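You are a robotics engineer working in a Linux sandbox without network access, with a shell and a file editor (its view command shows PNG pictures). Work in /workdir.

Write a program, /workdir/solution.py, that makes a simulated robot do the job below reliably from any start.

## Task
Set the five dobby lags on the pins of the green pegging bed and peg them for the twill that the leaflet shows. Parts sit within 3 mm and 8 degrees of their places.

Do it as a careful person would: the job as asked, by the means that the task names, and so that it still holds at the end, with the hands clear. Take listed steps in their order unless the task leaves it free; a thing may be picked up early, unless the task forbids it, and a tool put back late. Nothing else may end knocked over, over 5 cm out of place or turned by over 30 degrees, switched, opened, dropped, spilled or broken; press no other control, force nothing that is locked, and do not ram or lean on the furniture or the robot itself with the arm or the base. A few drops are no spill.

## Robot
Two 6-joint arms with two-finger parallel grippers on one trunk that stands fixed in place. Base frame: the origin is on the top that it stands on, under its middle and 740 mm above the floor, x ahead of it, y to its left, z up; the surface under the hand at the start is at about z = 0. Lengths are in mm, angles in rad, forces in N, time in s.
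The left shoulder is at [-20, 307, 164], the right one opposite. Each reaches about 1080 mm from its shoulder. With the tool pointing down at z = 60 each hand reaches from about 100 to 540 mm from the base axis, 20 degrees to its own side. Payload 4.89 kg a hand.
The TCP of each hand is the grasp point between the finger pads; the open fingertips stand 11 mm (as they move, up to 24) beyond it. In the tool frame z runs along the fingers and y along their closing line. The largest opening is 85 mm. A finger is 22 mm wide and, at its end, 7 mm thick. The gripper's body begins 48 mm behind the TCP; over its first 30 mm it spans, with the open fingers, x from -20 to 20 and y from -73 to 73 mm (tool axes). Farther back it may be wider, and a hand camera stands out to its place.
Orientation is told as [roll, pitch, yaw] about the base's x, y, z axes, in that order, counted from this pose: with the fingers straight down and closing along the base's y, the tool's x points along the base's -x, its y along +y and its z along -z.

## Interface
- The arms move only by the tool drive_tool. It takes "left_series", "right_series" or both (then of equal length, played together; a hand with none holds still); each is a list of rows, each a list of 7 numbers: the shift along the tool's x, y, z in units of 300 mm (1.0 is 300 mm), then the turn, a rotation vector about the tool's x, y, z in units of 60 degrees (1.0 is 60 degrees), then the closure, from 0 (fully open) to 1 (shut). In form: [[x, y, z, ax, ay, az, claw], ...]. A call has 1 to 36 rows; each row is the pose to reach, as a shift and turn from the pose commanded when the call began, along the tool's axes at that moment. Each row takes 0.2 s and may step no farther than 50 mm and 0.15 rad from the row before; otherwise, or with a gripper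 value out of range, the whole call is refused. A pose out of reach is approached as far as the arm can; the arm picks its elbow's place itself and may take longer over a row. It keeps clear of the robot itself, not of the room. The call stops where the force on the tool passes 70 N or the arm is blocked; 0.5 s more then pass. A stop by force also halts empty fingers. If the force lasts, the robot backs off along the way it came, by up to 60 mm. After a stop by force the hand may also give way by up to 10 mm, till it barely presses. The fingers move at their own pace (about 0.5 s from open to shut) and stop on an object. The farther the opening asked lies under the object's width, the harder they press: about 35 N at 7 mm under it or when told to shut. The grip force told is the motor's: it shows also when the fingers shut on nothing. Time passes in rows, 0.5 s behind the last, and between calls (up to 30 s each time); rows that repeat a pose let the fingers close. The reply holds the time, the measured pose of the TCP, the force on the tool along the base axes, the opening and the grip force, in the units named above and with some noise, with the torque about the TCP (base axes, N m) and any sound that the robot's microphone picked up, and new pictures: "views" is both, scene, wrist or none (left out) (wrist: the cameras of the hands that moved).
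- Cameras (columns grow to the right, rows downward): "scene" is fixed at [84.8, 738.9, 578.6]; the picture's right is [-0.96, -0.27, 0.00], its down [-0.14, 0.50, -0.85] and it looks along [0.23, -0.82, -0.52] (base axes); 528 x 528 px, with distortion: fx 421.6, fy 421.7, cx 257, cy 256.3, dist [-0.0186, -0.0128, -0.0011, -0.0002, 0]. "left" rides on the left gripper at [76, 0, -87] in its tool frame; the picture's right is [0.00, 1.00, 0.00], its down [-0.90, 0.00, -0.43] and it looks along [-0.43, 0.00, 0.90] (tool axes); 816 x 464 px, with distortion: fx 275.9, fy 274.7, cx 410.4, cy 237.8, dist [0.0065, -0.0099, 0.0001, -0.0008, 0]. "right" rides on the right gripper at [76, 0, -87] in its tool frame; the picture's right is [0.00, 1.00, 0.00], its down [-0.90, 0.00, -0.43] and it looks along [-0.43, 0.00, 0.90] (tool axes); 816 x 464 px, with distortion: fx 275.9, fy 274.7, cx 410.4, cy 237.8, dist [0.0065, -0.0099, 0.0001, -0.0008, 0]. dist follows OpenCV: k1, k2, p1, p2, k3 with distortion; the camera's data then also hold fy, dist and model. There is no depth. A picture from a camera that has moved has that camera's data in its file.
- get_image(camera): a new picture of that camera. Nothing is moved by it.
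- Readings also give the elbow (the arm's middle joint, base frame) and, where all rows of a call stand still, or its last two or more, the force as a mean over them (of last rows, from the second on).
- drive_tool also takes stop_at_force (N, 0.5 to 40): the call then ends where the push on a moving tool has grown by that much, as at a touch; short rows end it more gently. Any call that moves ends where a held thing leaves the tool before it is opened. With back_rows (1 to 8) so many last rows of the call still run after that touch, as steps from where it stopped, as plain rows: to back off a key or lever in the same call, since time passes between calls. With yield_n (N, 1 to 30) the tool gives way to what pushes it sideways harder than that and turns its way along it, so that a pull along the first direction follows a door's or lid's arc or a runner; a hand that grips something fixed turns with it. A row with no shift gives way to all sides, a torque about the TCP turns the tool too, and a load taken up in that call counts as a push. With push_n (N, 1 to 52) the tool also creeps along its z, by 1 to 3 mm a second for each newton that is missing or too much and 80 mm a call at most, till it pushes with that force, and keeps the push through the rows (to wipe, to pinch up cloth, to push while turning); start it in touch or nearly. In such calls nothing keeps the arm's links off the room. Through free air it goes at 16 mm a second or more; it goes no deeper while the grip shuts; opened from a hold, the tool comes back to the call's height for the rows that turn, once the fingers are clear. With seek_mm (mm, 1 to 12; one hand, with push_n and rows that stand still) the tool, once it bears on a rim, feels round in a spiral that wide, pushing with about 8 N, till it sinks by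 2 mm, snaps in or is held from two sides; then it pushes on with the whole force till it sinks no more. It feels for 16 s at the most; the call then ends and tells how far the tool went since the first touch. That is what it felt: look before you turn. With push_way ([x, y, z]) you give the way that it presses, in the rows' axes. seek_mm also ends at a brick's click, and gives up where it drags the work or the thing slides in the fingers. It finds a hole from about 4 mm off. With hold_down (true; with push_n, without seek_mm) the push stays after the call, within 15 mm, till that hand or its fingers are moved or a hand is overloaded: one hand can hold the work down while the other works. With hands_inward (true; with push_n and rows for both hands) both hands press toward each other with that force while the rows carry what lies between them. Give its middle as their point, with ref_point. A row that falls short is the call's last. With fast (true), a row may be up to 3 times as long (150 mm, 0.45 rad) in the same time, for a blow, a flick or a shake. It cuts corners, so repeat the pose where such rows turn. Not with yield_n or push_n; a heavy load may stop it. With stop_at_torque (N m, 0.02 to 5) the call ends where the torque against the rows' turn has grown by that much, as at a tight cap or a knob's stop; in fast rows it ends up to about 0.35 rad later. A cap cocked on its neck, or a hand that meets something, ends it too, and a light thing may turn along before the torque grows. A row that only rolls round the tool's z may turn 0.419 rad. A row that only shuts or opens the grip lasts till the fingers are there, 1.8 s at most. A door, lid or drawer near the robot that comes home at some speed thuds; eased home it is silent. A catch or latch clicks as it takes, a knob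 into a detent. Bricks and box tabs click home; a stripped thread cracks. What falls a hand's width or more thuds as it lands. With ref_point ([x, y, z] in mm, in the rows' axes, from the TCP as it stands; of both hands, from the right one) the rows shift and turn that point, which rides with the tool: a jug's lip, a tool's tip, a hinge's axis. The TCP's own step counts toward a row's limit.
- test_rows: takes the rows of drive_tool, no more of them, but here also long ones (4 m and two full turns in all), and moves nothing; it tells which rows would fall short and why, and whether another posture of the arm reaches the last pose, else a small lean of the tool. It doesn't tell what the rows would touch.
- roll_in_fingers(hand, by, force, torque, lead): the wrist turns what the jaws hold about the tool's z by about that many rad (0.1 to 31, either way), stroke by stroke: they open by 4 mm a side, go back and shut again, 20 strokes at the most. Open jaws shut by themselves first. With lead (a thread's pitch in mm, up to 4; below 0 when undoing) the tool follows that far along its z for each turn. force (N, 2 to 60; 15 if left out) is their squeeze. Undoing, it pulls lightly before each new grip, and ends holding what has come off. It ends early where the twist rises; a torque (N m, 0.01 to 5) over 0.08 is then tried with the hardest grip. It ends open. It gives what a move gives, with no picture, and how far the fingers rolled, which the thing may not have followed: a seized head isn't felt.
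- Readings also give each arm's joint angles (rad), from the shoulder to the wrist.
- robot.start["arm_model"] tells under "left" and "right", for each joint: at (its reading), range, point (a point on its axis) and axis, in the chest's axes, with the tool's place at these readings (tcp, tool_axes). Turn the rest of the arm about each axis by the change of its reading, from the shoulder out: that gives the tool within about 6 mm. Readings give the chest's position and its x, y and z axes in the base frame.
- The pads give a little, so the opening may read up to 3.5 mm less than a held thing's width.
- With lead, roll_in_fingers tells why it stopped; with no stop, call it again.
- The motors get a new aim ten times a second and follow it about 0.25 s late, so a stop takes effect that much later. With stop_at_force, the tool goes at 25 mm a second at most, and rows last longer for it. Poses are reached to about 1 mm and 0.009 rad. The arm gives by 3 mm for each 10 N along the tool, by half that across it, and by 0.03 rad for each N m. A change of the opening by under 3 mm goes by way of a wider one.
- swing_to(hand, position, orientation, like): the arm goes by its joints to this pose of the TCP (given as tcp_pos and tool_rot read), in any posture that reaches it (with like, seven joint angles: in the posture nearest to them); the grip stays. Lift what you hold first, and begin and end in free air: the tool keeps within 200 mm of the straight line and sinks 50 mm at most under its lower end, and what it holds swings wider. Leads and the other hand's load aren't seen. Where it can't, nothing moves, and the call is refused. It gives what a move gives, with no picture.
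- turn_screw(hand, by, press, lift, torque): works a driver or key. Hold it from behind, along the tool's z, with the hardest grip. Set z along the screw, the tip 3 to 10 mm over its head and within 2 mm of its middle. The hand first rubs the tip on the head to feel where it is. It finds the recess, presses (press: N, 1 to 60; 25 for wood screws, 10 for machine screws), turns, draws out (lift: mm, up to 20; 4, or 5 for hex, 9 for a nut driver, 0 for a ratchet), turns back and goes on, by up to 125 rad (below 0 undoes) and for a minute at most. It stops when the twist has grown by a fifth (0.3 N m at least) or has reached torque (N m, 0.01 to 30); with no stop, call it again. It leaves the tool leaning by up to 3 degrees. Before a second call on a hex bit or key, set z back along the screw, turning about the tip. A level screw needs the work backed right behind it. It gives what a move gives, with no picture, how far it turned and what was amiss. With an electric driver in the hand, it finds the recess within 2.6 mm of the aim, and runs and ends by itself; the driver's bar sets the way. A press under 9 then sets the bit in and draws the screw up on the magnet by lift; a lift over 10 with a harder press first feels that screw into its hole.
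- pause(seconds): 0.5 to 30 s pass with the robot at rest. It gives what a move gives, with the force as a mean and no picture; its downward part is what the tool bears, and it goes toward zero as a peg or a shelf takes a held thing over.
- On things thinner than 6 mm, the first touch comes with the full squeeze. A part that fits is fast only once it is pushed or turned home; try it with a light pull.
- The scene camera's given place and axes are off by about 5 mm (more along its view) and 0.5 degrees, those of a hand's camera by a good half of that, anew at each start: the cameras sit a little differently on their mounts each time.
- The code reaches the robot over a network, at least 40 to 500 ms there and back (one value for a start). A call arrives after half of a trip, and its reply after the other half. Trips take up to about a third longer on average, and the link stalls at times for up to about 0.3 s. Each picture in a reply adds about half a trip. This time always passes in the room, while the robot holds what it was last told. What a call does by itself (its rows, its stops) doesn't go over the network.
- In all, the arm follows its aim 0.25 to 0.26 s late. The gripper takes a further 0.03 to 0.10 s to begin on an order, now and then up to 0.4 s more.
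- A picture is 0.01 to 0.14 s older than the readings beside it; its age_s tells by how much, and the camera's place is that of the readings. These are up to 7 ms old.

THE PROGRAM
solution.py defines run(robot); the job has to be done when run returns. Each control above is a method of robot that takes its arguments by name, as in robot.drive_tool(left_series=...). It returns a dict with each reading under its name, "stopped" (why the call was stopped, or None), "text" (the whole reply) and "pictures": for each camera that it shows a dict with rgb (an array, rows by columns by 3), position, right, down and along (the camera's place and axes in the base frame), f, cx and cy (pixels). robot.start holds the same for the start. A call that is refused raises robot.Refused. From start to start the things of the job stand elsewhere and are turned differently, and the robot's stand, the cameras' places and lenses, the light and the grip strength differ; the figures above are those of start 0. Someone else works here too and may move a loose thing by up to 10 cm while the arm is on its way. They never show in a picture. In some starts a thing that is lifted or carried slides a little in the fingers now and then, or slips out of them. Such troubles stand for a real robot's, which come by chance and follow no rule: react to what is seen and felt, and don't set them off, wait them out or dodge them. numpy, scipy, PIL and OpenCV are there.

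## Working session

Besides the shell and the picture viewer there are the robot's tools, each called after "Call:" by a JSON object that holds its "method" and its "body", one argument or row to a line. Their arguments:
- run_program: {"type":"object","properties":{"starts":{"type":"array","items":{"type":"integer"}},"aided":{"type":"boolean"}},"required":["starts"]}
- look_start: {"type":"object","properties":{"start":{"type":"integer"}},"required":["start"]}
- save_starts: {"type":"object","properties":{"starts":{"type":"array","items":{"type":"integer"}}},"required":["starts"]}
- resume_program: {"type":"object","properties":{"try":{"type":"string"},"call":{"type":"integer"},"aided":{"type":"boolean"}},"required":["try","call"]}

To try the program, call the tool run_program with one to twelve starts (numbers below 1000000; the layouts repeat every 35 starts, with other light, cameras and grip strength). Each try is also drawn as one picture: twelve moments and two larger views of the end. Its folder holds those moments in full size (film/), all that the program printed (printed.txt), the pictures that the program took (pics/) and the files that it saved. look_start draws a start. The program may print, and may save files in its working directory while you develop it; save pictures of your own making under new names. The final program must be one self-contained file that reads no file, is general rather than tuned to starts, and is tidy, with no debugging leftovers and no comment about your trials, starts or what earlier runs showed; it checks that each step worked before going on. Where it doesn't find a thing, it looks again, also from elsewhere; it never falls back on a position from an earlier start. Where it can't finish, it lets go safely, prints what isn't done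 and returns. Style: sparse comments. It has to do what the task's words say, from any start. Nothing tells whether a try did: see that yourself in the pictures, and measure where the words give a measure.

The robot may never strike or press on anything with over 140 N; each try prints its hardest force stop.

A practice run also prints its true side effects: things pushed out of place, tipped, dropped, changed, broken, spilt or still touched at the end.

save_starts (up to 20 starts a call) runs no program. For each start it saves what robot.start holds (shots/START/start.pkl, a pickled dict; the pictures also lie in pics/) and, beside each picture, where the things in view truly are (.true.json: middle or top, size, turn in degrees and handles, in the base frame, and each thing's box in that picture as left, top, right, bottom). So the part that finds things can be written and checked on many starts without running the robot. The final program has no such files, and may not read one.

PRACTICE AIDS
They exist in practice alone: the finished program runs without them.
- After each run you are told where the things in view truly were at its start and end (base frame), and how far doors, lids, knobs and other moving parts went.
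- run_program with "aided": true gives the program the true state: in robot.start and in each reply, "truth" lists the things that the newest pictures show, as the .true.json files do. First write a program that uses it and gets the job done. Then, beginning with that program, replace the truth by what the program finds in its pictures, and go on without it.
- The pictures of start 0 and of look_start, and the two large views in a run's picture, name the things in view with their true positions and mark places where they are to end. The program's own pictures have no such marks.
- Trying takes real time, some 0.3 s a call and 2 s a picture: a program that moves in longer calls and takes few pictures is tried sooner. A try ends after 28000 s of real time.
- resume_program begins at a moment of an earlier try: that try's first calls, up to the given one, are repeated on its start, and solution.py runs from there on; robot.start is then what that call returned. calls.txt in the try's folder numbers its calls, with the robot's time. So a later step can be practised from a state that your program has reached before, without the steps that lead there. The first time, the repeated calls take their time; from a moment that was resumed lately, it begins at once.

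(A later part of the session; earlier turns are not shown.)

Call:
{"method": "run_program", "body": {
  "starts": [232,234,235,236,237,238,239,240,241,242,243,244],
  "aided": true
}}

```text
start 232: the program ran to its end; ended at 694 s after 351 calls; force stops 0; side effects: none; picture: runs/025_start232/film.png
truly, at the start (base frame, mm): pegging bed middle [344.0, 12.0, 16.0], turned -92.0 degrees; wooden lag middle [250.0, 306.0, 17.0], turned -91.0 degrees; wooden lag middle [164.0, 161.0, 8.0], turned -95.0 degrees; wooden lag middle [335.0, 332.0, 17.0], turned -108.0 degrees; wooden lag middle [412.0, 303.0, 17.0], turned -91.0 degrees; wooden lag middle [466.0, 302.0, 17.0], turned -91.0 degrees; blue dobby peg middle [555.0, -215.0, 16.0], turned 132.0 degrees; red dobby peg middle [507.0, -132.0, 16.0], turned 31.0 degrees; blue dobby peg middle [520.0, -243.0, 16.0], turned 129.0 degrees; blue dobby peg middle [342.0, -265.0, 25.0], turned -35.0 degrees; blue dobby peg middle [508.0, -345.0, 16.0], turned -164.0 degrees; red dobby peg middle [336.0, -140.0, 16.0], turned 13.0 degrees; blue dobby peg middle [300.0, -117.0, 14.0], turned -135.0 degrees; blue dobby peg middle [351.0, -437.0, 6.0], turned 177.0 degrees; peg plan leaflet middle [638.0, 44.0, 133.0], turned -88.0 degrees; lag board middle [358.0, 304.0, 5.0], turned -91.0 degrees
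truly, at the end (base frame, mm): pegging bed middle [344.0, 12.0, 16.0], turned -92.0 degrees; wooden lag middle [394.0, 10.0, 24.0], turned -92.0 degrees; wooden lag middle [314.0, 13.0, 24.0], turned -92.0 degrees; wooden lag middle [276.0, 14.0, 24.0], turned -92.0 degrees; wooden lag middle [435.0, 9.0, 24.0], turned -92.0 degrees; wooden lag middle [355.0, 12.0, 24.0], turned -92.0 degrees; blue dobby peg middle [315.0, 28.0, 35.0], turned 44.0 degrees; blue dobby peg middle [354.0, -2.0, 35.0], turned 115.0 degrees; blue dobby peg middle [356.0, 26.0, 35.0], turned 160.0 degrees; blue dobby peg middle [437.0, 79.0, 35.0], turned 146.0 degrees; red dobby peg middle [392.0, -60.0, 35.0], turned 88.0 degrees; blue dobby peg middle [394.0, -4.0, 35.0], turned -154.0 degrees; blue dobby peg middle [433.0, -33.0, 35.0], turned 158.0 degrees; blue dobby peg middle [393.0, -32.0, 35.0], turned -7.0 degrees; blue dobby peg middle [316.0, 56.0, 35.0], turned -106.0 degrees; red dobby peg middle [312.0, -57.0, 35.0], turned 25.0 degrees
The lags are set and pegged.

start 234: the program ran to its end; ended at 800 s after 373 calls; force stops 0; side effects: none; picture: runs/025_start234/film.png
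truly, at the start (base frame, mm): pegging bed middle [296.0, -2.0, 16.0], turned 160.0 degrees; wooden lag middle [185.0, 264.0, 8.0], turned 107.0 degrees; wooden lag middle [309.0, 336.0, 17.0], turned -89.0 degrees; wooden lag middle [372.0, 298.0, 17.0], turned -88.0 degrees; wooden lag middle [426.0, 300.0, 17.0], turned -88.0 degrees; wooden lag middle [602.0, 395.0, 8.0], turned 82.0 degrees; blue dobby peg middle [353.0, -196.0, 16.0], turned 77.0 degrees; blue dobby peg middle [508.0, -201.0, 16.0], turned 175.0 degrees; blue dobby peg middle [256.0, -216.0, 25.0], turned -145.0 degrees; blue dobby peg middle [513.0, -232.0, 16.0], turned 168.0 degrees; red dobby peg middle [234.0, -428.0, 16.0], turned 173.0 degrees; blue dobby peg middle [516.0, -308.0, 16.0], turned -163.0 degrees; blue dobby peg middle [359.0, -378.0, 25.0], turned 83.0 degrees; blue dobby peg middle [471.0, -177.0, 16.0], turned -97.0 degrees; blue dobby peg middle [525.0, -399.0, 16.0], turned -82.0 degrees; blue dobby peg middle [444.0, -436.0, 16.0], turned -52.0 degrees
truly, at the end (base frame, mm): pegging bed middle [296.0, -2.0, 16.0], turned 160.0 degrees; wooden lag middle [279.0, -50.0, 24.0], turned 160.0 degrees; wooden lag middle [321.0, 63.0, 24.0], turned 160.0 degrees; wooden lag middle [293.0, -12.0, 24.0], turned 160.0 degrees; wooden lag middle [264.0, -88.0, 24.0], turned 160.0 degrees; wooden lag middle [306.0, 26.0, 24.0], turned 160.0 degrees; blue dobby peg middle [266.0, -46.0, 35.0], turned 101.0 degrees; blue dobby peg middle [345.0, 11.0, 35.0], turned -155.0 degrees; blue dobby peg middle [330.0, -112.0, 35.0], turned -125.0 degrees; blue dobby peg middle [280.0, -7.0, 35.0], turned -94.0 degrees; red dobby peg middle [213.0, -26.0, 35.0], turned 155.0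 degrees; blue dobby peg middle [319.0, 22.0, 35.0], turned -64.0 degrees; blue dobby peg middle [225.0, -74.0, 35.0], turned 137.0 degrees; blue dobby peg middle [306.0, -17.0, 35.0], turned -73.0 degrees; blue dobby peg middle [240.0, -35.0, 35.0], turned 1.0 degrees; red dobby peg middle [240.0, 50.0, 35.0], turned -65.0 degrees
42 TROUBLE the left hand did not get to its goal stopped in row 13 (left hand): the held thing left 
111 OUT [1.8 -1.1 0.00]
132 TROUBLE the left hand did not get to its goal stopped in row 10 (left hand): the held thing left
273 TROUBLE it slipped from the fingers None
The lags are set and pegged.

start 235: the program ran to its end; ended at 755 s after 361 calls; force stops 0; side effects: none; picture: runs/025_start235/film.png
truly, at the start (base frame, mm): pegging bed middle [245.0, 90.0, 16.0], turned -90.0 degrees; wooden lag middle [162.0, 397.0, 17.0], turned -90.0 degrees; wooden lag middle [31.0, 210.0, 8.0], turned -79.0 degrees; wooden lag middle [401.0, 445.0, 17.0], turned 89.0 degrees; wooden lag middle [303.0, 395.0, 17.0], turned -99.0 degrees; wooden lag middle [209.0, 375.0, 17.0], turned -88.0 degrees; blue dobby peg middle [73.0, -191.0, 16.0], turned 21.0 degrees; blue dobby peg middle [153.0, -304.0, 25.0], turned -31.0 degrees; blue dobby peg middle [83.0, 25.0, 16.0], turned 132.0 degrees; blue dobby peg middle [96.0, -38.0, 16.0], turned 177.0 degrees; red dobby peg middle [343.0, -56.0, 16.0], turned -28.0 degrees; blue dobby peg middle [131.0, -136.0, 25.0], turned -87.0 degrees; blue dobby peg middle [171.0, -117.0, 16.0], turned -18.0 degrees; blue dobby peg middle [75.0, -216.0, 16.0], turned 80.0 degrees; red dobby peg middle [422.0, -238.0, 16.0], turned -72.0 degrees; blue dobby peg middle [365.0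, -218.0, 25.0], turned -110.0 degrees
truly, at the end (base frame, mm): pegging bed middle [245.0, 90.0, 16.0], turned -90.0 degrees; wooden lag middle [336.0, 89.0, 24.0], turned -90.0 degrees; wooden lag middle [215.0, 90.0, 24.0], turned -90.0 degrees; wooden lag middle [256.0, 89.0, 24.0], turned 90.0 degrees; wooden lag middle [176.0, 91.0, 24.0], turned -90.0 degrees; wooden lag middle [295.0, 90.0, 24.0], turned -90.0 degrees; blue dobby peg middle [336.0, 159.0, 35.0], turned 82.0 degrees; blue dobby peg middle [296.0, 76.0, 35.0], turned 0.0 degrees; blue dobby peg middle [215.0, 104.0, 35.0], turned 117.0 degrees; blue dobby peg middle [176.0, 161.0, 35.0], turned -78.0 degrees; red dobby peg middle [295.0, 19.0, 35.0], turned -13.0 degrees; blue dobby peg middle [336.0, 47.0, 35.0], turned -57.0 degrees; blue dobby peg middle [257.0, 104.0, 35.0], turned -3.0 degrees; blue dobby peg middle [216.0, 132.0, 35.0], turned -66.0 degrees; blue dobby peg middle [295.0, 47.0, 35.0], turned 75.0 degrees; red dobby peg middle [216.0, 20.0, 35.0], turned -27.0 degrees
70 OUT [12.2 0.12 0.00]
336 SEARCH
The lags are set and pegged.

start 236: the program ran to its end; ended at 844 s after 374 calls; force stops 0; side effects: none; picture: runs/025_start236/film.png
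truly, at the start (base frame, mm): pegging bed middle [367.0, 90.0, 16.0], turned -86.0 degrees; wooden lag middle [273.0, 377.0, 17.0], turned -93.0 degrees; wooden lag middle [327.0, 374.0, 17.0], turned -93.0 degrees; wooden lag middle [381.0, 371.0, 17.0], turned -93.0 degrees; wooden lag middle [197.0, 374.0, 8.0], turned -91.0 degrees; wooden lag middle [547.0, 410.0, 15.0], turned -173.0 degrees; blue dobby peg middle [177.0, -95.0, 16.0], turned -122.0 degrees; blue dobby peg middle [237.0, -338.0, 16.0], turned 129.0 degrees; blue dobby peg middle [368.0, -337.0, 16.0], turned 79.0 degrees; blue dobby peg middle [298.0, -251.0, 25.0], turned -86.0 degrees; red dobby peg middle [235.0, -177.0, 7.0], turned -63.0 degrees; blue dobby peg middle [251.0, -261.0, 16.0], turned 178.0 degrees; blue dobby peg middle [454.0, -127.0, 25.0], turned 170.0 degrees; blue dobby peg middle [438.0, -241.0, 16.0], turned -102.0 degrees; blue dobby peg middle [338.0, -109.0, 25.0], turned -61.0 degrees; red dobby peg middle [505.0, -295.0, 16.0], turned 51.0 degrees
truly, at the end (base frame, mm): pegging bed middle [367.0, 90.0, 16.0], turned -86.0 degrees; wooden lag middle [338.0, 88.0, 24.0], turned -85.0 degrees; wooden lag middle [457.0, 96.0, 24.0], turned -85.0 degrees; wooden lag middle [378.0, 90.0, 24.0], turned -86.0 degrees; wooden lag middle [417.0, 94.0, 24.0], turned -85.0 degrees; wooden lag middle [298.0, 85.0, 24.0], turned 95.0 degrees; blue dobby peg middle [336.0, 102.0, 35.0], turned -117.0 degrees; blue dobby peg middle [452.0, 166.0, 35.0], turned 179.0 degrees; blue dobby peg middle [378.0, 104.0, 35.0], turned 128.0 degrees; blue dobby peg middle [379.0, 76.0, 35.0], turned -52.0 degrees; red dobby peg middle [423.0, 24.0, 35.0], turned 110.0 degrees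; blue dobby peg middle [418.0, 79.0, 35.0], turned -149.0 degrees; blue dobby peg middle [461.0, 54.0, 35.0], turned -170.0 degrees; blue dobby peg middle [335.0, 130.0, 35.0], turned 169.0 degrees; blue dobby peg middle [421.0, 52.0, 35.0], turned -56.0 degrees; red dobby peg middle [343.0, 18.0, 35.0], turned 99.0 degrees
60 TROUBLE it slipped from the fingers stopped in row 7 (left hand): the held thing left the tool; t
The lags are set and pegged.

start 237: the program ran to its end; ended at 830 s after 342 calls; force stops 0; side effects: none; picture: runs/025_start237/film.png
truly, at the start (base frame, mm): pegging bed middle [318.0, 49.0, 16.0], turned 0.0 degrees; wooden lag middle [57.0, 186.0, 8.0], turned -101.0 degrees; wooden lag middle [261.0, 330.0, 17.0], turned -90.0 degrees; wooden lag middle [315.0, 330.0, 17.0], turned -90.0 degrees; wooden lag middle [365.0, 364.0, 17.0], turned 95.0 degrees; wooden lag middle [585.0, 374.0, 8.0], turned 76.0 degrees; blue dobby peg middle [223.0, -366.0, 16.0], turned -179.0 degrees; blue dobby peg middle [456.0, -266.0, 16.0], turned -152.0 degrees; blue dobby peg middle [335.0, -139.0, 25.0], turned 60.0 degrees; blue dobby peg middle [409.0, -274.0, 25.0], turned 99.0 degrees; red dobby peg middle [503.0, -275.0, 16.0], turned -57.0 degrees; blue dobby peg middle [149.0, -322.0, 16.0], turned 28.0 degrees; blue dobby peg middle [415.0, -406.0, 6.0], turned 157.0 degrees; blue dobby peg middle [389.0, -105.0, 16.0], turned 145.0 degrees; blue dobby peg middle [365.0, -321.0, 25.0], turned 42.0 degrees; red dobby peg middle [240.0, -164.0, 25.0], turned 85.0 degrees
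truly, at the end (base frame, mm): pegging bed middle [318.0, 49.0, 16.0], turned 0.0 degrees; wooden lag middle [317.0, 19.0, 24.0], turned 180.0 degrees; wooden lag middle [318.0, -21.0, 24.0], turned 180.0 degrees; wooden lag middle [318.0, 139.0, 24.0], turned 180.0 degrees; wooden lag middle [318.0, 59.0, 24.0], turned 0.0 degrees; wooden lag middle [318.0, 99.0, 24.0], turned 0.0 degrees; blue dobby peg middle [360.0, 139.0, 35.0], turned -135.0 degrees; blue dobby peg middle [331.0, 59.0, 35.0], turned -107.0 degrees; blue dobby peg middle [276.0, -20.0, 35.0], turned 75.0 degrees; blue dobby peg middle [248.0, -20.0, 35.0], turned 113.0 degrees; red dobby peg middle [388.0, 99.0, 35.0], turned -14.0 degrees; blue dobby peg middle [304.0, 59.0, 35.0], turned -3.0 degrees; blue dobby peg middle [360.0, 99.0, 35.0], turned -105.0 degrees; blue dobby peg middle [303.0, 19.0, 35.0], turned 132.0 degrees; blue dobby peg middle [275.0, 20.0, 35.0], turned 101.0 degrees; red dobby peg middle [388.0, 19.0, 35.0], turned 101.0 degrees
93 TROUBLE the fingers did not shut on it None
The lags are set and pegged.

start 238: the program ran to its end; ended at 637 s after 334 calls; force stops 0; side effects: none; picture: runs/025_start238/film.png
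truly, at the start (base frame, mm): pegging bed middle [345.0, -98.0, 16.0], turned -90.0 degrees; wooden lag middle [150.0, 210.0, 13.0], turned 42.0 degrees; wooden lag middle [289.0, 230.0, 17.0], turned -97.0 degrees; wooden lag middle [197.0, 70.0, 17.0], turned 5.0 degrees; wooden lag middle [366.0, 215.0, 17.0], turned -88.0 degrees; wooden lag middle [598.0, 264.0, 8.0], turned 74.0 degrees; blue dobby peg middle [371.0, -508.0, 16.0], turned 147.0 degrees; blue dobby peg middle [212.0, -247.0, 16.0], turned 54.0 degrees; blue dobby peg middle [489.0, -100.0, 16.0], turned 135.0 degrees; blue dobby peg middle [193.0, -193.0, 16.0], turned -4.0 degrees; red dobby peg middle [312.0, -408.0, 25.0], turned 147.0 degrees; blue dobby peg middle [232.0, -471.0, 16.0], turned -176.0 degrees; blue dobby peg middle [515.0, -328.0, 16.0], turned 109.0 degrees; blue dobby peg middle [213.0, -293.0, 16.0], turned 129.0 degrees; blue dobby peg middle [198.0, -463.0, 16.0], turned -34.0 degrees; red dobby peg middle [466.0, -516.0, 16.0], turned 96.0 degrees
truly, at the end (base frame, mm): pegging bed middle [345.0, -98.0, 16.0], turned -90.0 degrees; wooden lag middle [355.0, -98.0, 24.0], turned 90.0 degrees; wooden lag middle [436.0, -98.0, 24.0], turned -90.0 degrees; wooden lag middle [315.0, -98.0, 24.0], turned 90.0 degrees; wooden lag middle [395.0, -99.0, 24.0], turned -90.0 degrees; wooden lag middle [276.0, -98.0, 24.0], turned 90.0 degrees; blue dobby peg middle [275.0, -28.0, 35.0], turned 68.0 degrees; blue dobby peg middle [437.0, -28.0, 35.0], turned 149.0 degrees; blue dobby peg middle [355.0, -112.0, 35.0], turned -3.0 degrees; blue dobby peg middle [395.0, -113.0, 35.0], turned -101.0 degrees; blue dobby peg middle [435.0, -140.0, 35.0], turned 137.0 degrees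; blue dobby peg middle [316.0, -56.0, 35.0], turned 145.0 degrees; red dobby peg middle [395.0, -169.0, 35.0], turned 140.0 degrees; blue dobby peg middle [275.0, -56.0, 35.0], turned 25.0 degrees; blue dobby peg middle [395.0, -141.0, 35.0], turned 15.0 degrees; peg rack middle [365.0, -400.0, 12.0], turned -90.0 degrees
54 TROUBLE it slipped from the fingers None
The lags are set and pegged.

start 239: the program ran to its end; ended at 680 s after 312 calls; force stops 0; side effects: none; picture: runs/025_start239/film.png
truly, at the start (base frame, mm): pegging bed middle [396.0, -110.0, 16.0], turned 179.0 degrees; wooden lag middle [122.0, 157.0, 8.0], turned -92.0 degrees; wooden lag middle [288.0, 234.0, 17.0], turned -92.0 degrees; wooden lag middle [361.0, 130.0, 17.0], turned 90.0 degrees; wooden lag middle [401.0, 179.0, 17.0], turned -87.0 degrees; wooden lag middle [531.0, 228.0, 14.0], turned -164.0 degrees; red dobby peg middle [543.0, -401.0, 16.0], turned 116.0 degrees; blue dobby peg middle [437.0, -339.0, 25.0], turned 38.0 degrees; blue dobby peg middle [320.0, -531.0, 16.0], turned 164.0 degrees; blue dobby peg middle [530.0, -460.0, 16.0], turned -14.0 degrees; red dobby peg middle [493.0, -531.0, 16.0], turned 66.0 degrees; blue dobby peg middle [511.0, -425.0, 16.0], turned -121.0 degrees; peg plan leaflet middle [642.0, -109.0, 133.0], turned -90.0 degrees; lag board middle [347.0, 176.0, 5.0], turned -87.0 degrees; peg rack middle [365.0, -400.0, 12.0], turned -90.0 degrees
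truly, at the end (base frame, mm): pegging bed middle [396.0, -110.0, 16.0], turned 179.0 degrees; wooden lag middle [395.0, -162.0, 24.0], turned 180.0 degrees; wooden lag middle [396.0, -202.0, 24.0], turned 179.0 degrees; wooden lag middle [397.0, -41.0, 24.0], turned -1.0 degrees; wooden lag middle [396.0, -122.0, 24.0], turned 179.0 degrees; wooden lag middle [397.0, -82.0, 24.0], turned 179.0 degrees; blue dobby peg middle [439.0, -42.0, 35.0], turned 52.0 degrees; blue dobby peg middle [439.0, -82.0, 34.0], turned 147.0 degrees; blue dobby peg middle [382.0, -122.0, 35.0], turned -73.0 degrees; blue dobby peg middle [411.0, -82.0, 34.0], turned -42.0 degrees; red dobby peg middle [327.0, -80.0, 34.0], turned 160.0 degrees; blue dobby peg middle [353.0, -161.0, 35.0], turned 88.0 degrees; blue dobby peg middle [353.0, -201.0, 35.0], turned 69.0 degrees; blue dobby peg middle [410.0, -122.0, 35.0], turned -62.0 degrees; blue dobby peg middle [382.0, -162.0, 35.0], turned -15.0 degrees; red dobby peg middle [325.0, -161.0, 35.0], turned 125.0 degrees
The lags are set and pegged.

start 240: the program ran to its end; ended at 689 s after 347 calls; force stops 0; side effects: none; picture: runs/025_start240/film.png
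truly, at the start (base frame, mm): pegging bed middle [245.0, -10.0, 16.0], turned -90.0 degrees; wooden lag middle [160.0, 287.0, 17.0], turned -87.0 degrees; wooden lag middle [214.0, 290.0, 17.0], turned -87.0 degrees; wooden lag middle [267.0, 293.0, 17.0], turned -87.0 degrees; wooden lag middle [342.0, 261.0, 17.0], turned 108.0 degrees; wooden lag middle [47.0, 232.0, 8.0], turned -91.0 degrees; blue dobby peg middle [292.0, -185.0, 16.0], turned -49.0 degrees; blue dobby peg middle [411.0, -389.0, 16.0], turned -26.0 degrees; blue dobby peg middle [384.0, -112.0, 16.0], turned 129.0 degrees; blue dobby peg middle [403.0, -163.0, 16.0], turned 104.0 degrees; blue dobby peg middle [345.0, -451.0, 16.0], turned -94.0 degrees; blue dobby peg middle [472.0, -245.0, 16.0], turned -91.0 degrees; peg plan leaflet middle [533.0, -8.0, 133.0], turned -93.0 degrees; peg rack middle [265.0, -300.0, 12.0], turned -90.0 degrees
truly, at the end (base frame, mm): pegging bed middle [245.0, -10.0, 16.0], turned -90.0 degrees; wooden lag middle [217.0, -11.0, 24.0], turned -90.0 degrees; wooden lag middle [175.0, -11.0, 24.0], turned -90.0 degrees; wooden lag middle [256.0, -10.0, 24.0], turned 90.0 degrees; wooden lag middle [336.0, -10.0, 24.0], turned 90.0 degrees; wooden lag middle [296.0, -9.0, 24.0], turned -90.0 degrees; blue dobby peg middle [256.0, 4.0, 35.0], turned 140.0 degrees; blue dobby peg middle [216.0, 4.0, 35.0], turned 44.0 degrees; blue dobby peg middle [335.0, -52.0, 35.0], turned 145.0 degrees; blue dobby peg middle [295.0, -51.0, 35.0], turned 119.0 degrees; blue dobby peg middle [256.0, -25.0, 35.0], turned -91.0 degrees; red dobby peg middle [295.0, -79.0, 35.0], turned -152.0 degrees
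101 OUT [14.5 -5.0 0.00]
116 OUT [-3.4 -26.0 0.00]
305 SEARCH
The lags are set and pegged.

start 241: the program ran to its end; ended at 739 s after 336 calls; force stops 0; side effects: none; picture: runs/025_start241/film.png
truly, at the start (base frame, mm): pegging bed middle [379.0, 3.0, 16.0], turned -103.0 degrees; wooden lag middle [151.0, 279.0, 13.0], turned -144.0 degrees; wooden lag middle [301.0, 303.0, 17.0], turned -90.0 degrees; wooden lag middle [355.0, 304.0, 17.0], turned -90.0 degrees; wooden lag middle [409.0, 304.0, 17.0], turned -90.0 degrees; wooden lag middle [463.0, 304.0, 17.0], turned -90.0 degrees; blue dobby peg middle [368.0, -371.0, 25.0], turned 28.0 degrees; blue dobby peg middle [566.0, -307.0, 16.0], turned -48.0 degrees; blue dobby peg middle [170.0, -82.0, 16.0], turned -81.0 degrees; blue dobby peg middle [174.0, -204.0, 16.0], turned 6.0 degrees; red dobby peg middle [186.0, -325.0, 16.0], turned -123.0 degrees; blue dobby peg middle [490.0, -174.0, 16.0], turned -157.0 degrees; blue dobby peg middle [324.0, -435.0, 16.0], turned 110.0 degrees; blue dobby peg middle [529.0, -320.0, 16.0], turned -141.0 degrees; blue dobby peg middle [398.0, -182.0, 16.0], turned -89.0 degrees; red dobby peg middle [565.0, -261.0, 16.0], turned -173.0 degrees
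truly, at the end (base frame, mm): pegging bed middle [379.0, 3.0, 16.0], turned -103.0 degrees; wooden lag middle [428.0, -9.0, 24.0], turned -103.0 degrees; wooden lag middle [389.0, 0.0, 24.0], turned -103.0 degrees; wooden lag middle [311.0, 18.0, 24.0], turned -103.0 degrees; wooden lag middle [467.0, -17.0, 24.0], turned -103.0 degrees; wooden lag middle [350.0, 9.0, 24.0], turned -103.0 degrees; blue dobby peg middle [419.0, -50.0, 35.0], turned 76.0 degrees; blue dobby peg middle [321.0, 60.0, 35.0], turned 0.0 degrees; blue dobby peg middle [354.0, 22.0, 35.0], turned -93.0 degrees; blue dobby peg middle [483.0, 50.0, 35.0], turned 54.0 degrees; red dobby peg middle [335.0, -59.0, 35.0], turned -91.0 degrees; blue dobby peg middle [425.0, -23.0, 35.0], turned -140.0 degrees; blue dobby peg middle [327.0, 87.0, 35.0], turned -173.0 degrees; blue dobby peg middle [359.0, 50.0, 35.0], turned -92.0 degrees; blue dobby peg middle [458.0, -59.0, 35.0], turned -72.0 degrees; red dobby peg middle [412.0, -77.0, 35.0], turned -154.0 degrees
86 TROUBLE the fingers did not shut on it None
The lags are set and pegged.

start 242: the program ran to its end; ended at 755 s after 330 calls; force stops 0; side effects: none; picture: runs/025_start242/film.png
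truly, at the start (base frame, mm): pegging bed middle [295.0, 40.0, 16.0], turned -90.0 degrees; wooden lag middle [230.0, 342.0, 17.0], turned -87.0 degrees; wooden lag middle [19.0, 189.0, 8.0], turned 125.0 degrees; wooden lag middle [329.0, 343.0, 17.0], turned -88.0 degrees; wooden lag middle [383.0, 345.0, 17.0], turned -88.0 degrees; wooden lag middle [491.0, 402.0, 14.0], turned 64.0 degrees; blue dobby peg middle [511.0, -234.0, 16.0], turned -2.0 degrees; blue dobby peg middle [131.0, -281.0, 16.0], turned -77.0 degrees; blue dobby peg middle [438.0, -140.0, 16.0], turned 23.0 degrees; blue dobby peg middle [198.0, -316.0, 25.0], turned 36.0 degrees; red dobby peg middle [507.0, -293.0, 16.0], turned -165.0 degrees; blue dobby peg middle [162.0, -38.0, 16.0], turned -23.0 degrees; blue dobby peg middle [137.0, -221.0, 16.0], turned -79.0 degrees; blue dobby peg middle [456.0, -173.0, 16.0], turned -68.0 degrees; blue dobby peg middle [311.0, -297.0, 25.0], turned -177.0 degrees; red dobby peg middle [473.0, -335.0, 16.0], turned -159.0 degrees
truly, at the end (base frame, mm): pegging bed middle [295.0, 40.0, 16.0], turned -90.0 degrees; wooden lag middle [225.0, 40.0, 24.0], turned -90.0 degrees; wooden lag middle [305.0, 40.0, 24.0], turned 90.0 degrees; wooden lag middle [346.0, 40.0, 24.0], turned -90.0 degrees; wooden lag middle [266.0, 40.0, 24.0], turned -90.0 degrees; wooden lag middle [385.0, 40.0, 24.0], turned 90.0 degrees; blue dobby peg middle [225.0, 110.0, 35.0], turned 43.0 degrees; blue dobby peg middle [385.0, 110.0, 35.0], turned -47.0 degrees; blue dobby peg middle [305.0, 54.0, 35.0], turned 52.0 degrees; blue dobby peg middle [305.0, 26.0, 35.0], turned 67.0 degrees; red dobby peg middle [345.0, -30.0, 35.0], turned -120.0 degrees; blue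 dobby peg middle [265.0, 54.0, 35.0], turned -15.0 degrees; blue dobby peg middle [225.0, 82.0, 35.0], turned -50.0 degrees; blue dobby peg middle [266.0, 82.0, 35.0], turned -22.0 degrees; blue dobby peg middle [385.0, -2.0, 35.0], turned -132.0 degrees; red dobby peg middle [266.0, -30.0, 35.0], turned -115.0 degrees
77 TROUBLE it slipped from the fingers stopped in row 7 (right hand): the held thing left the tool; 
113 OUT [8.1 -0.6 0.00]
The lags are set and pegged.

start 243: the program ran to its end; ended at 705 s after 336 calls; force stops 0; side effects: none; picture: runs/025_start243/film.png
truly, at the start (base frame, mm): pegging bed middle [359.0, -94.0, 16.0], turned -91.0 degrees; wooden lag middle [181.0, 220.0, 14.0], turned 139.0 degrees; wooden lag middle [142.0, -68.0, 8.0], turned -89.0 degrees; wooden lag middle [358.0, 184.0, 17.0], turned -89.0 degrees; wooden lag middle [615.0, 274.0, 8.0], turned 96.0 degrees; wooden lag middle [466.0, 185.0, 17.0], turned -89.0 degrees; blue dobby peg middle [506.0, -230.0, 16.0], turned -152.0 degrees; blue dobby peg middle [182.0, -200.0, 16.0], turned -171.0 degrees; blue dobby peg middle [545.0, -404.0, 16.0], turned -165.0 degrees; blue dobby peg middle [402.0, -290.0, 16.0], turned -60.0 degrees; red dobby peg middle [370.0, -276.0, 16.0], turned -163.0 degrees; blue dobby peg middle [499.0, -402.0, 16.0], turned 57.0 degrees; blue dobby peg middle [213.0, -124.0, 16.0], turned -95.0 degrees; blue dobby peg middle [498.0, -334.0, 16.0], turned -98.0 degrees; blue dobby peg middle [337.0, -307.0, 25.0], turned -116.0 degrees; red dobby peg middle [202.0, -310.0, 16.0], turned -169.0 degrees
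truly, at the end (base frame, mm): pegging bed middle [420.0, -73.0, 16.0], turned -87.0 degrees; wooden lag middle [351.0, -78.0, 24.0], turned 93.0 degrees; wooden lag middle [391.0, -74.0, 24.0], turned -87.0 degrees; wooden lag middle [511.0, -68.0, 24.0], turned -87.0 degrees; wooden lag middle [471.0, -71.0, 24.0], turned 93.0 degrees; wooden lag middle [431.0, -73.0, 24.0], turned -87.0 degrees; blue dobby peg middle [432.0, -87.0, 35.0], turned -134.0 degrees; blue dobby peg middle [507.0, 2.0, 35.0], turned -137.0 degrees; blue dobby peg middle [430.0, -59.0, 35.0], turned -117.0 degrees; blue dobby peg middle [513.0, -110.0, 35.0], turned -41.0 degrees; red dobby peg middle [396.0, -144.0, 35.0], turned -145.0 degrees; blue dobby peg middle [472.0, -84.0, 35.0], turned 120.0 degrees; blue dobby peg middle [349.0, -36.0, 35.0], turned -96.0 degrees; blue dobby peg middle [391.0, -60.0, 35.0], turned -67.0 degrees; blue dobby peg middle [473.0, -112.0, 35.0], turned -83.0 degrees; red dobby peg middle [474.0, -141.0, 35.0], turned -135.0 degrees
The lags are set and pegged.

start 244: the program ran to its end; ended at 680 s after 306 calls; force stops 0; side effects: none; picture: runs/025_start244/film.png
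truly, at the start (base frame, mm): pegging bed middle [298.0, 170.0, 16.0], turned -1.0 degrees; wooden lag middle [215.0, 478.0, 15.0], turned 99.0 degrees; wooden lag middle [306.0, 443.0, 17.0], turned -93.0 degrees; wooden lag middle [360.0, 439.0, 17.0], turned -93.0 degrees; wooden lag middle [413.0, 436.0, 17.0], turned -93.0 degrees; wooden lag middle [461.0, 483.0, 17.0], turned -94.0 degrees; blue dobby peg middle [497.0, 179.0, 16.0], turned 61.0 degrees; blue dobby peg middle [365.0, -44.0, 25.0], turned -101.0 degrees; blue dobby peg middle [200.0, 30.0, 16.0], turned -134.0 degrees; blue dobby peg middle [483.0, -4.0, 16.0], turned -77.0 degrees; red dobby peg middle [490.0, -260.0, 16.0], turned -145.0 degrees; blue dobby peg middle [333.0, 35.0, 16.0], turned -62.0 degrees; blue dobby peg middle [212.0, -197.0, 16.0], turned 61.0 degrees; blue dobby peg middle [480.0, -190.0, 16.0], turned -158.0 degrees; blue dobby peg middle [492.0, -44.0, 16.0], turned 178.0 degrees; red dobby peg middle [251.0, -234.0, 25.0], turned -40.0 degrees
truly, at the end (base frame, mm): pegging bed middle [298.0, 170.0, 16.0], turned -1.0 degrees; wooden lag middle [299.0, 221.0, 24.0], turned -1.0 degrees; wooden lag middle [298.0, 182.0, 24.0], turned 179.0 degrees; wooden lag middle [300.0, 262.0, 24.0], turned 179.0 degrees; wooden lag middle [297.0, 101.0, 24.0], turned 178.0 degrees; wooden lag middle [298.0, 140.0, 24.0], turned 179.0 degrees; blue dobby peg middle [341.0, 220.0, 35.0], turned 88.0 degrees; blue dobby peg middle [227.0, 103.0, 35.0], turned -104.0 degrees; blue dobby peg middle [256.0, 141.0, 35.0], turned -105.0 degrees; blue dobby peg middle [313.0, 182.0, 35.0], turned -46.0 degrees; red dobby peg middle [369.0, 219.0, 35.0], turned -133.0 degrees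; blue dobby peg middle [283.0, 140.0, 35.0], turned -48.0 degrees; blue dobby peg middle [313.0, 221.0, 35.0], turned 105.0 degrees; blue dobby peg middle [342.0, 261.0, 35.0], turned -113.0 degrees; blue dobby peg middle [284.0, 182.0, 35.0], turned -153.0 degrees; red dobby peg middle [367.0, 139.0, 35.0], turned -17.0 degrees
The lags are set and pegged.
```

```bash
cd /workdir && ls && wc -l src/*.py && cat build.py && ls runs | tail -5
```

```text
build.py
data.py
exp
mont.py
odd.py
pics
rp.py
runs
shots
sol.py
solution.py
src
start0
summ.py
tmp
   236 src/a_geom.py
   341 src/b_view.py
    82 src/c_leaflet.py
    57 src/d_bed.py
   208 src/e_things.py
   226 src/f_parts.py
   319 src/m_motion.py
   262 src/n_plan.py
   460 src/p_job.py
  2191 total
import glob,sys
src=''.join(open(f).read() for f in sorted(glob.glob('/workdir/src/*.py')))
dev=src+'\n\n'+open('/workdir/exp/log.py').read()
open('/workdir/sol.py','w').write(dev)
if sys.argv[1:]==['final']:
    open('/workdir/solution.py','w').write(''.join(l for l in src.splitlines(True) if '# DEBUG' not in l))
elif sys.argv[1:]:
    open('/workdir/solution.py','w').write(dev+''.join('\n\n'+open(f).read() for f in sys.argv[1:] if f!='dev'))
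025_start240
025_start241
025_start242
025_start243
025_start244
```

```bash
cd /workdir && for f in press blocked; do echo == $f; python3 tmp/$f.py runs/025* 2>&1 | tail -40; done
```

```text
== press
s/025_start232 []
s/025_start234 []
s/025_start235 []
s/025_start236 []
s/025_start237 []
s/025_start238 []
s/025_start239 []
s/025_start240 []
s/025_start241 []
s/025_start242 []
s/025_start243 []
s/025_start244 []
== blocked
025_start232 343 [542.  41.] right 3 [297.6, 83.1, 66.5] -> [295.3, 82.4, 55.7] [0.005, 0.885, -0.033] row 3 (right hand): it sank and bears again, or is held from two []
```

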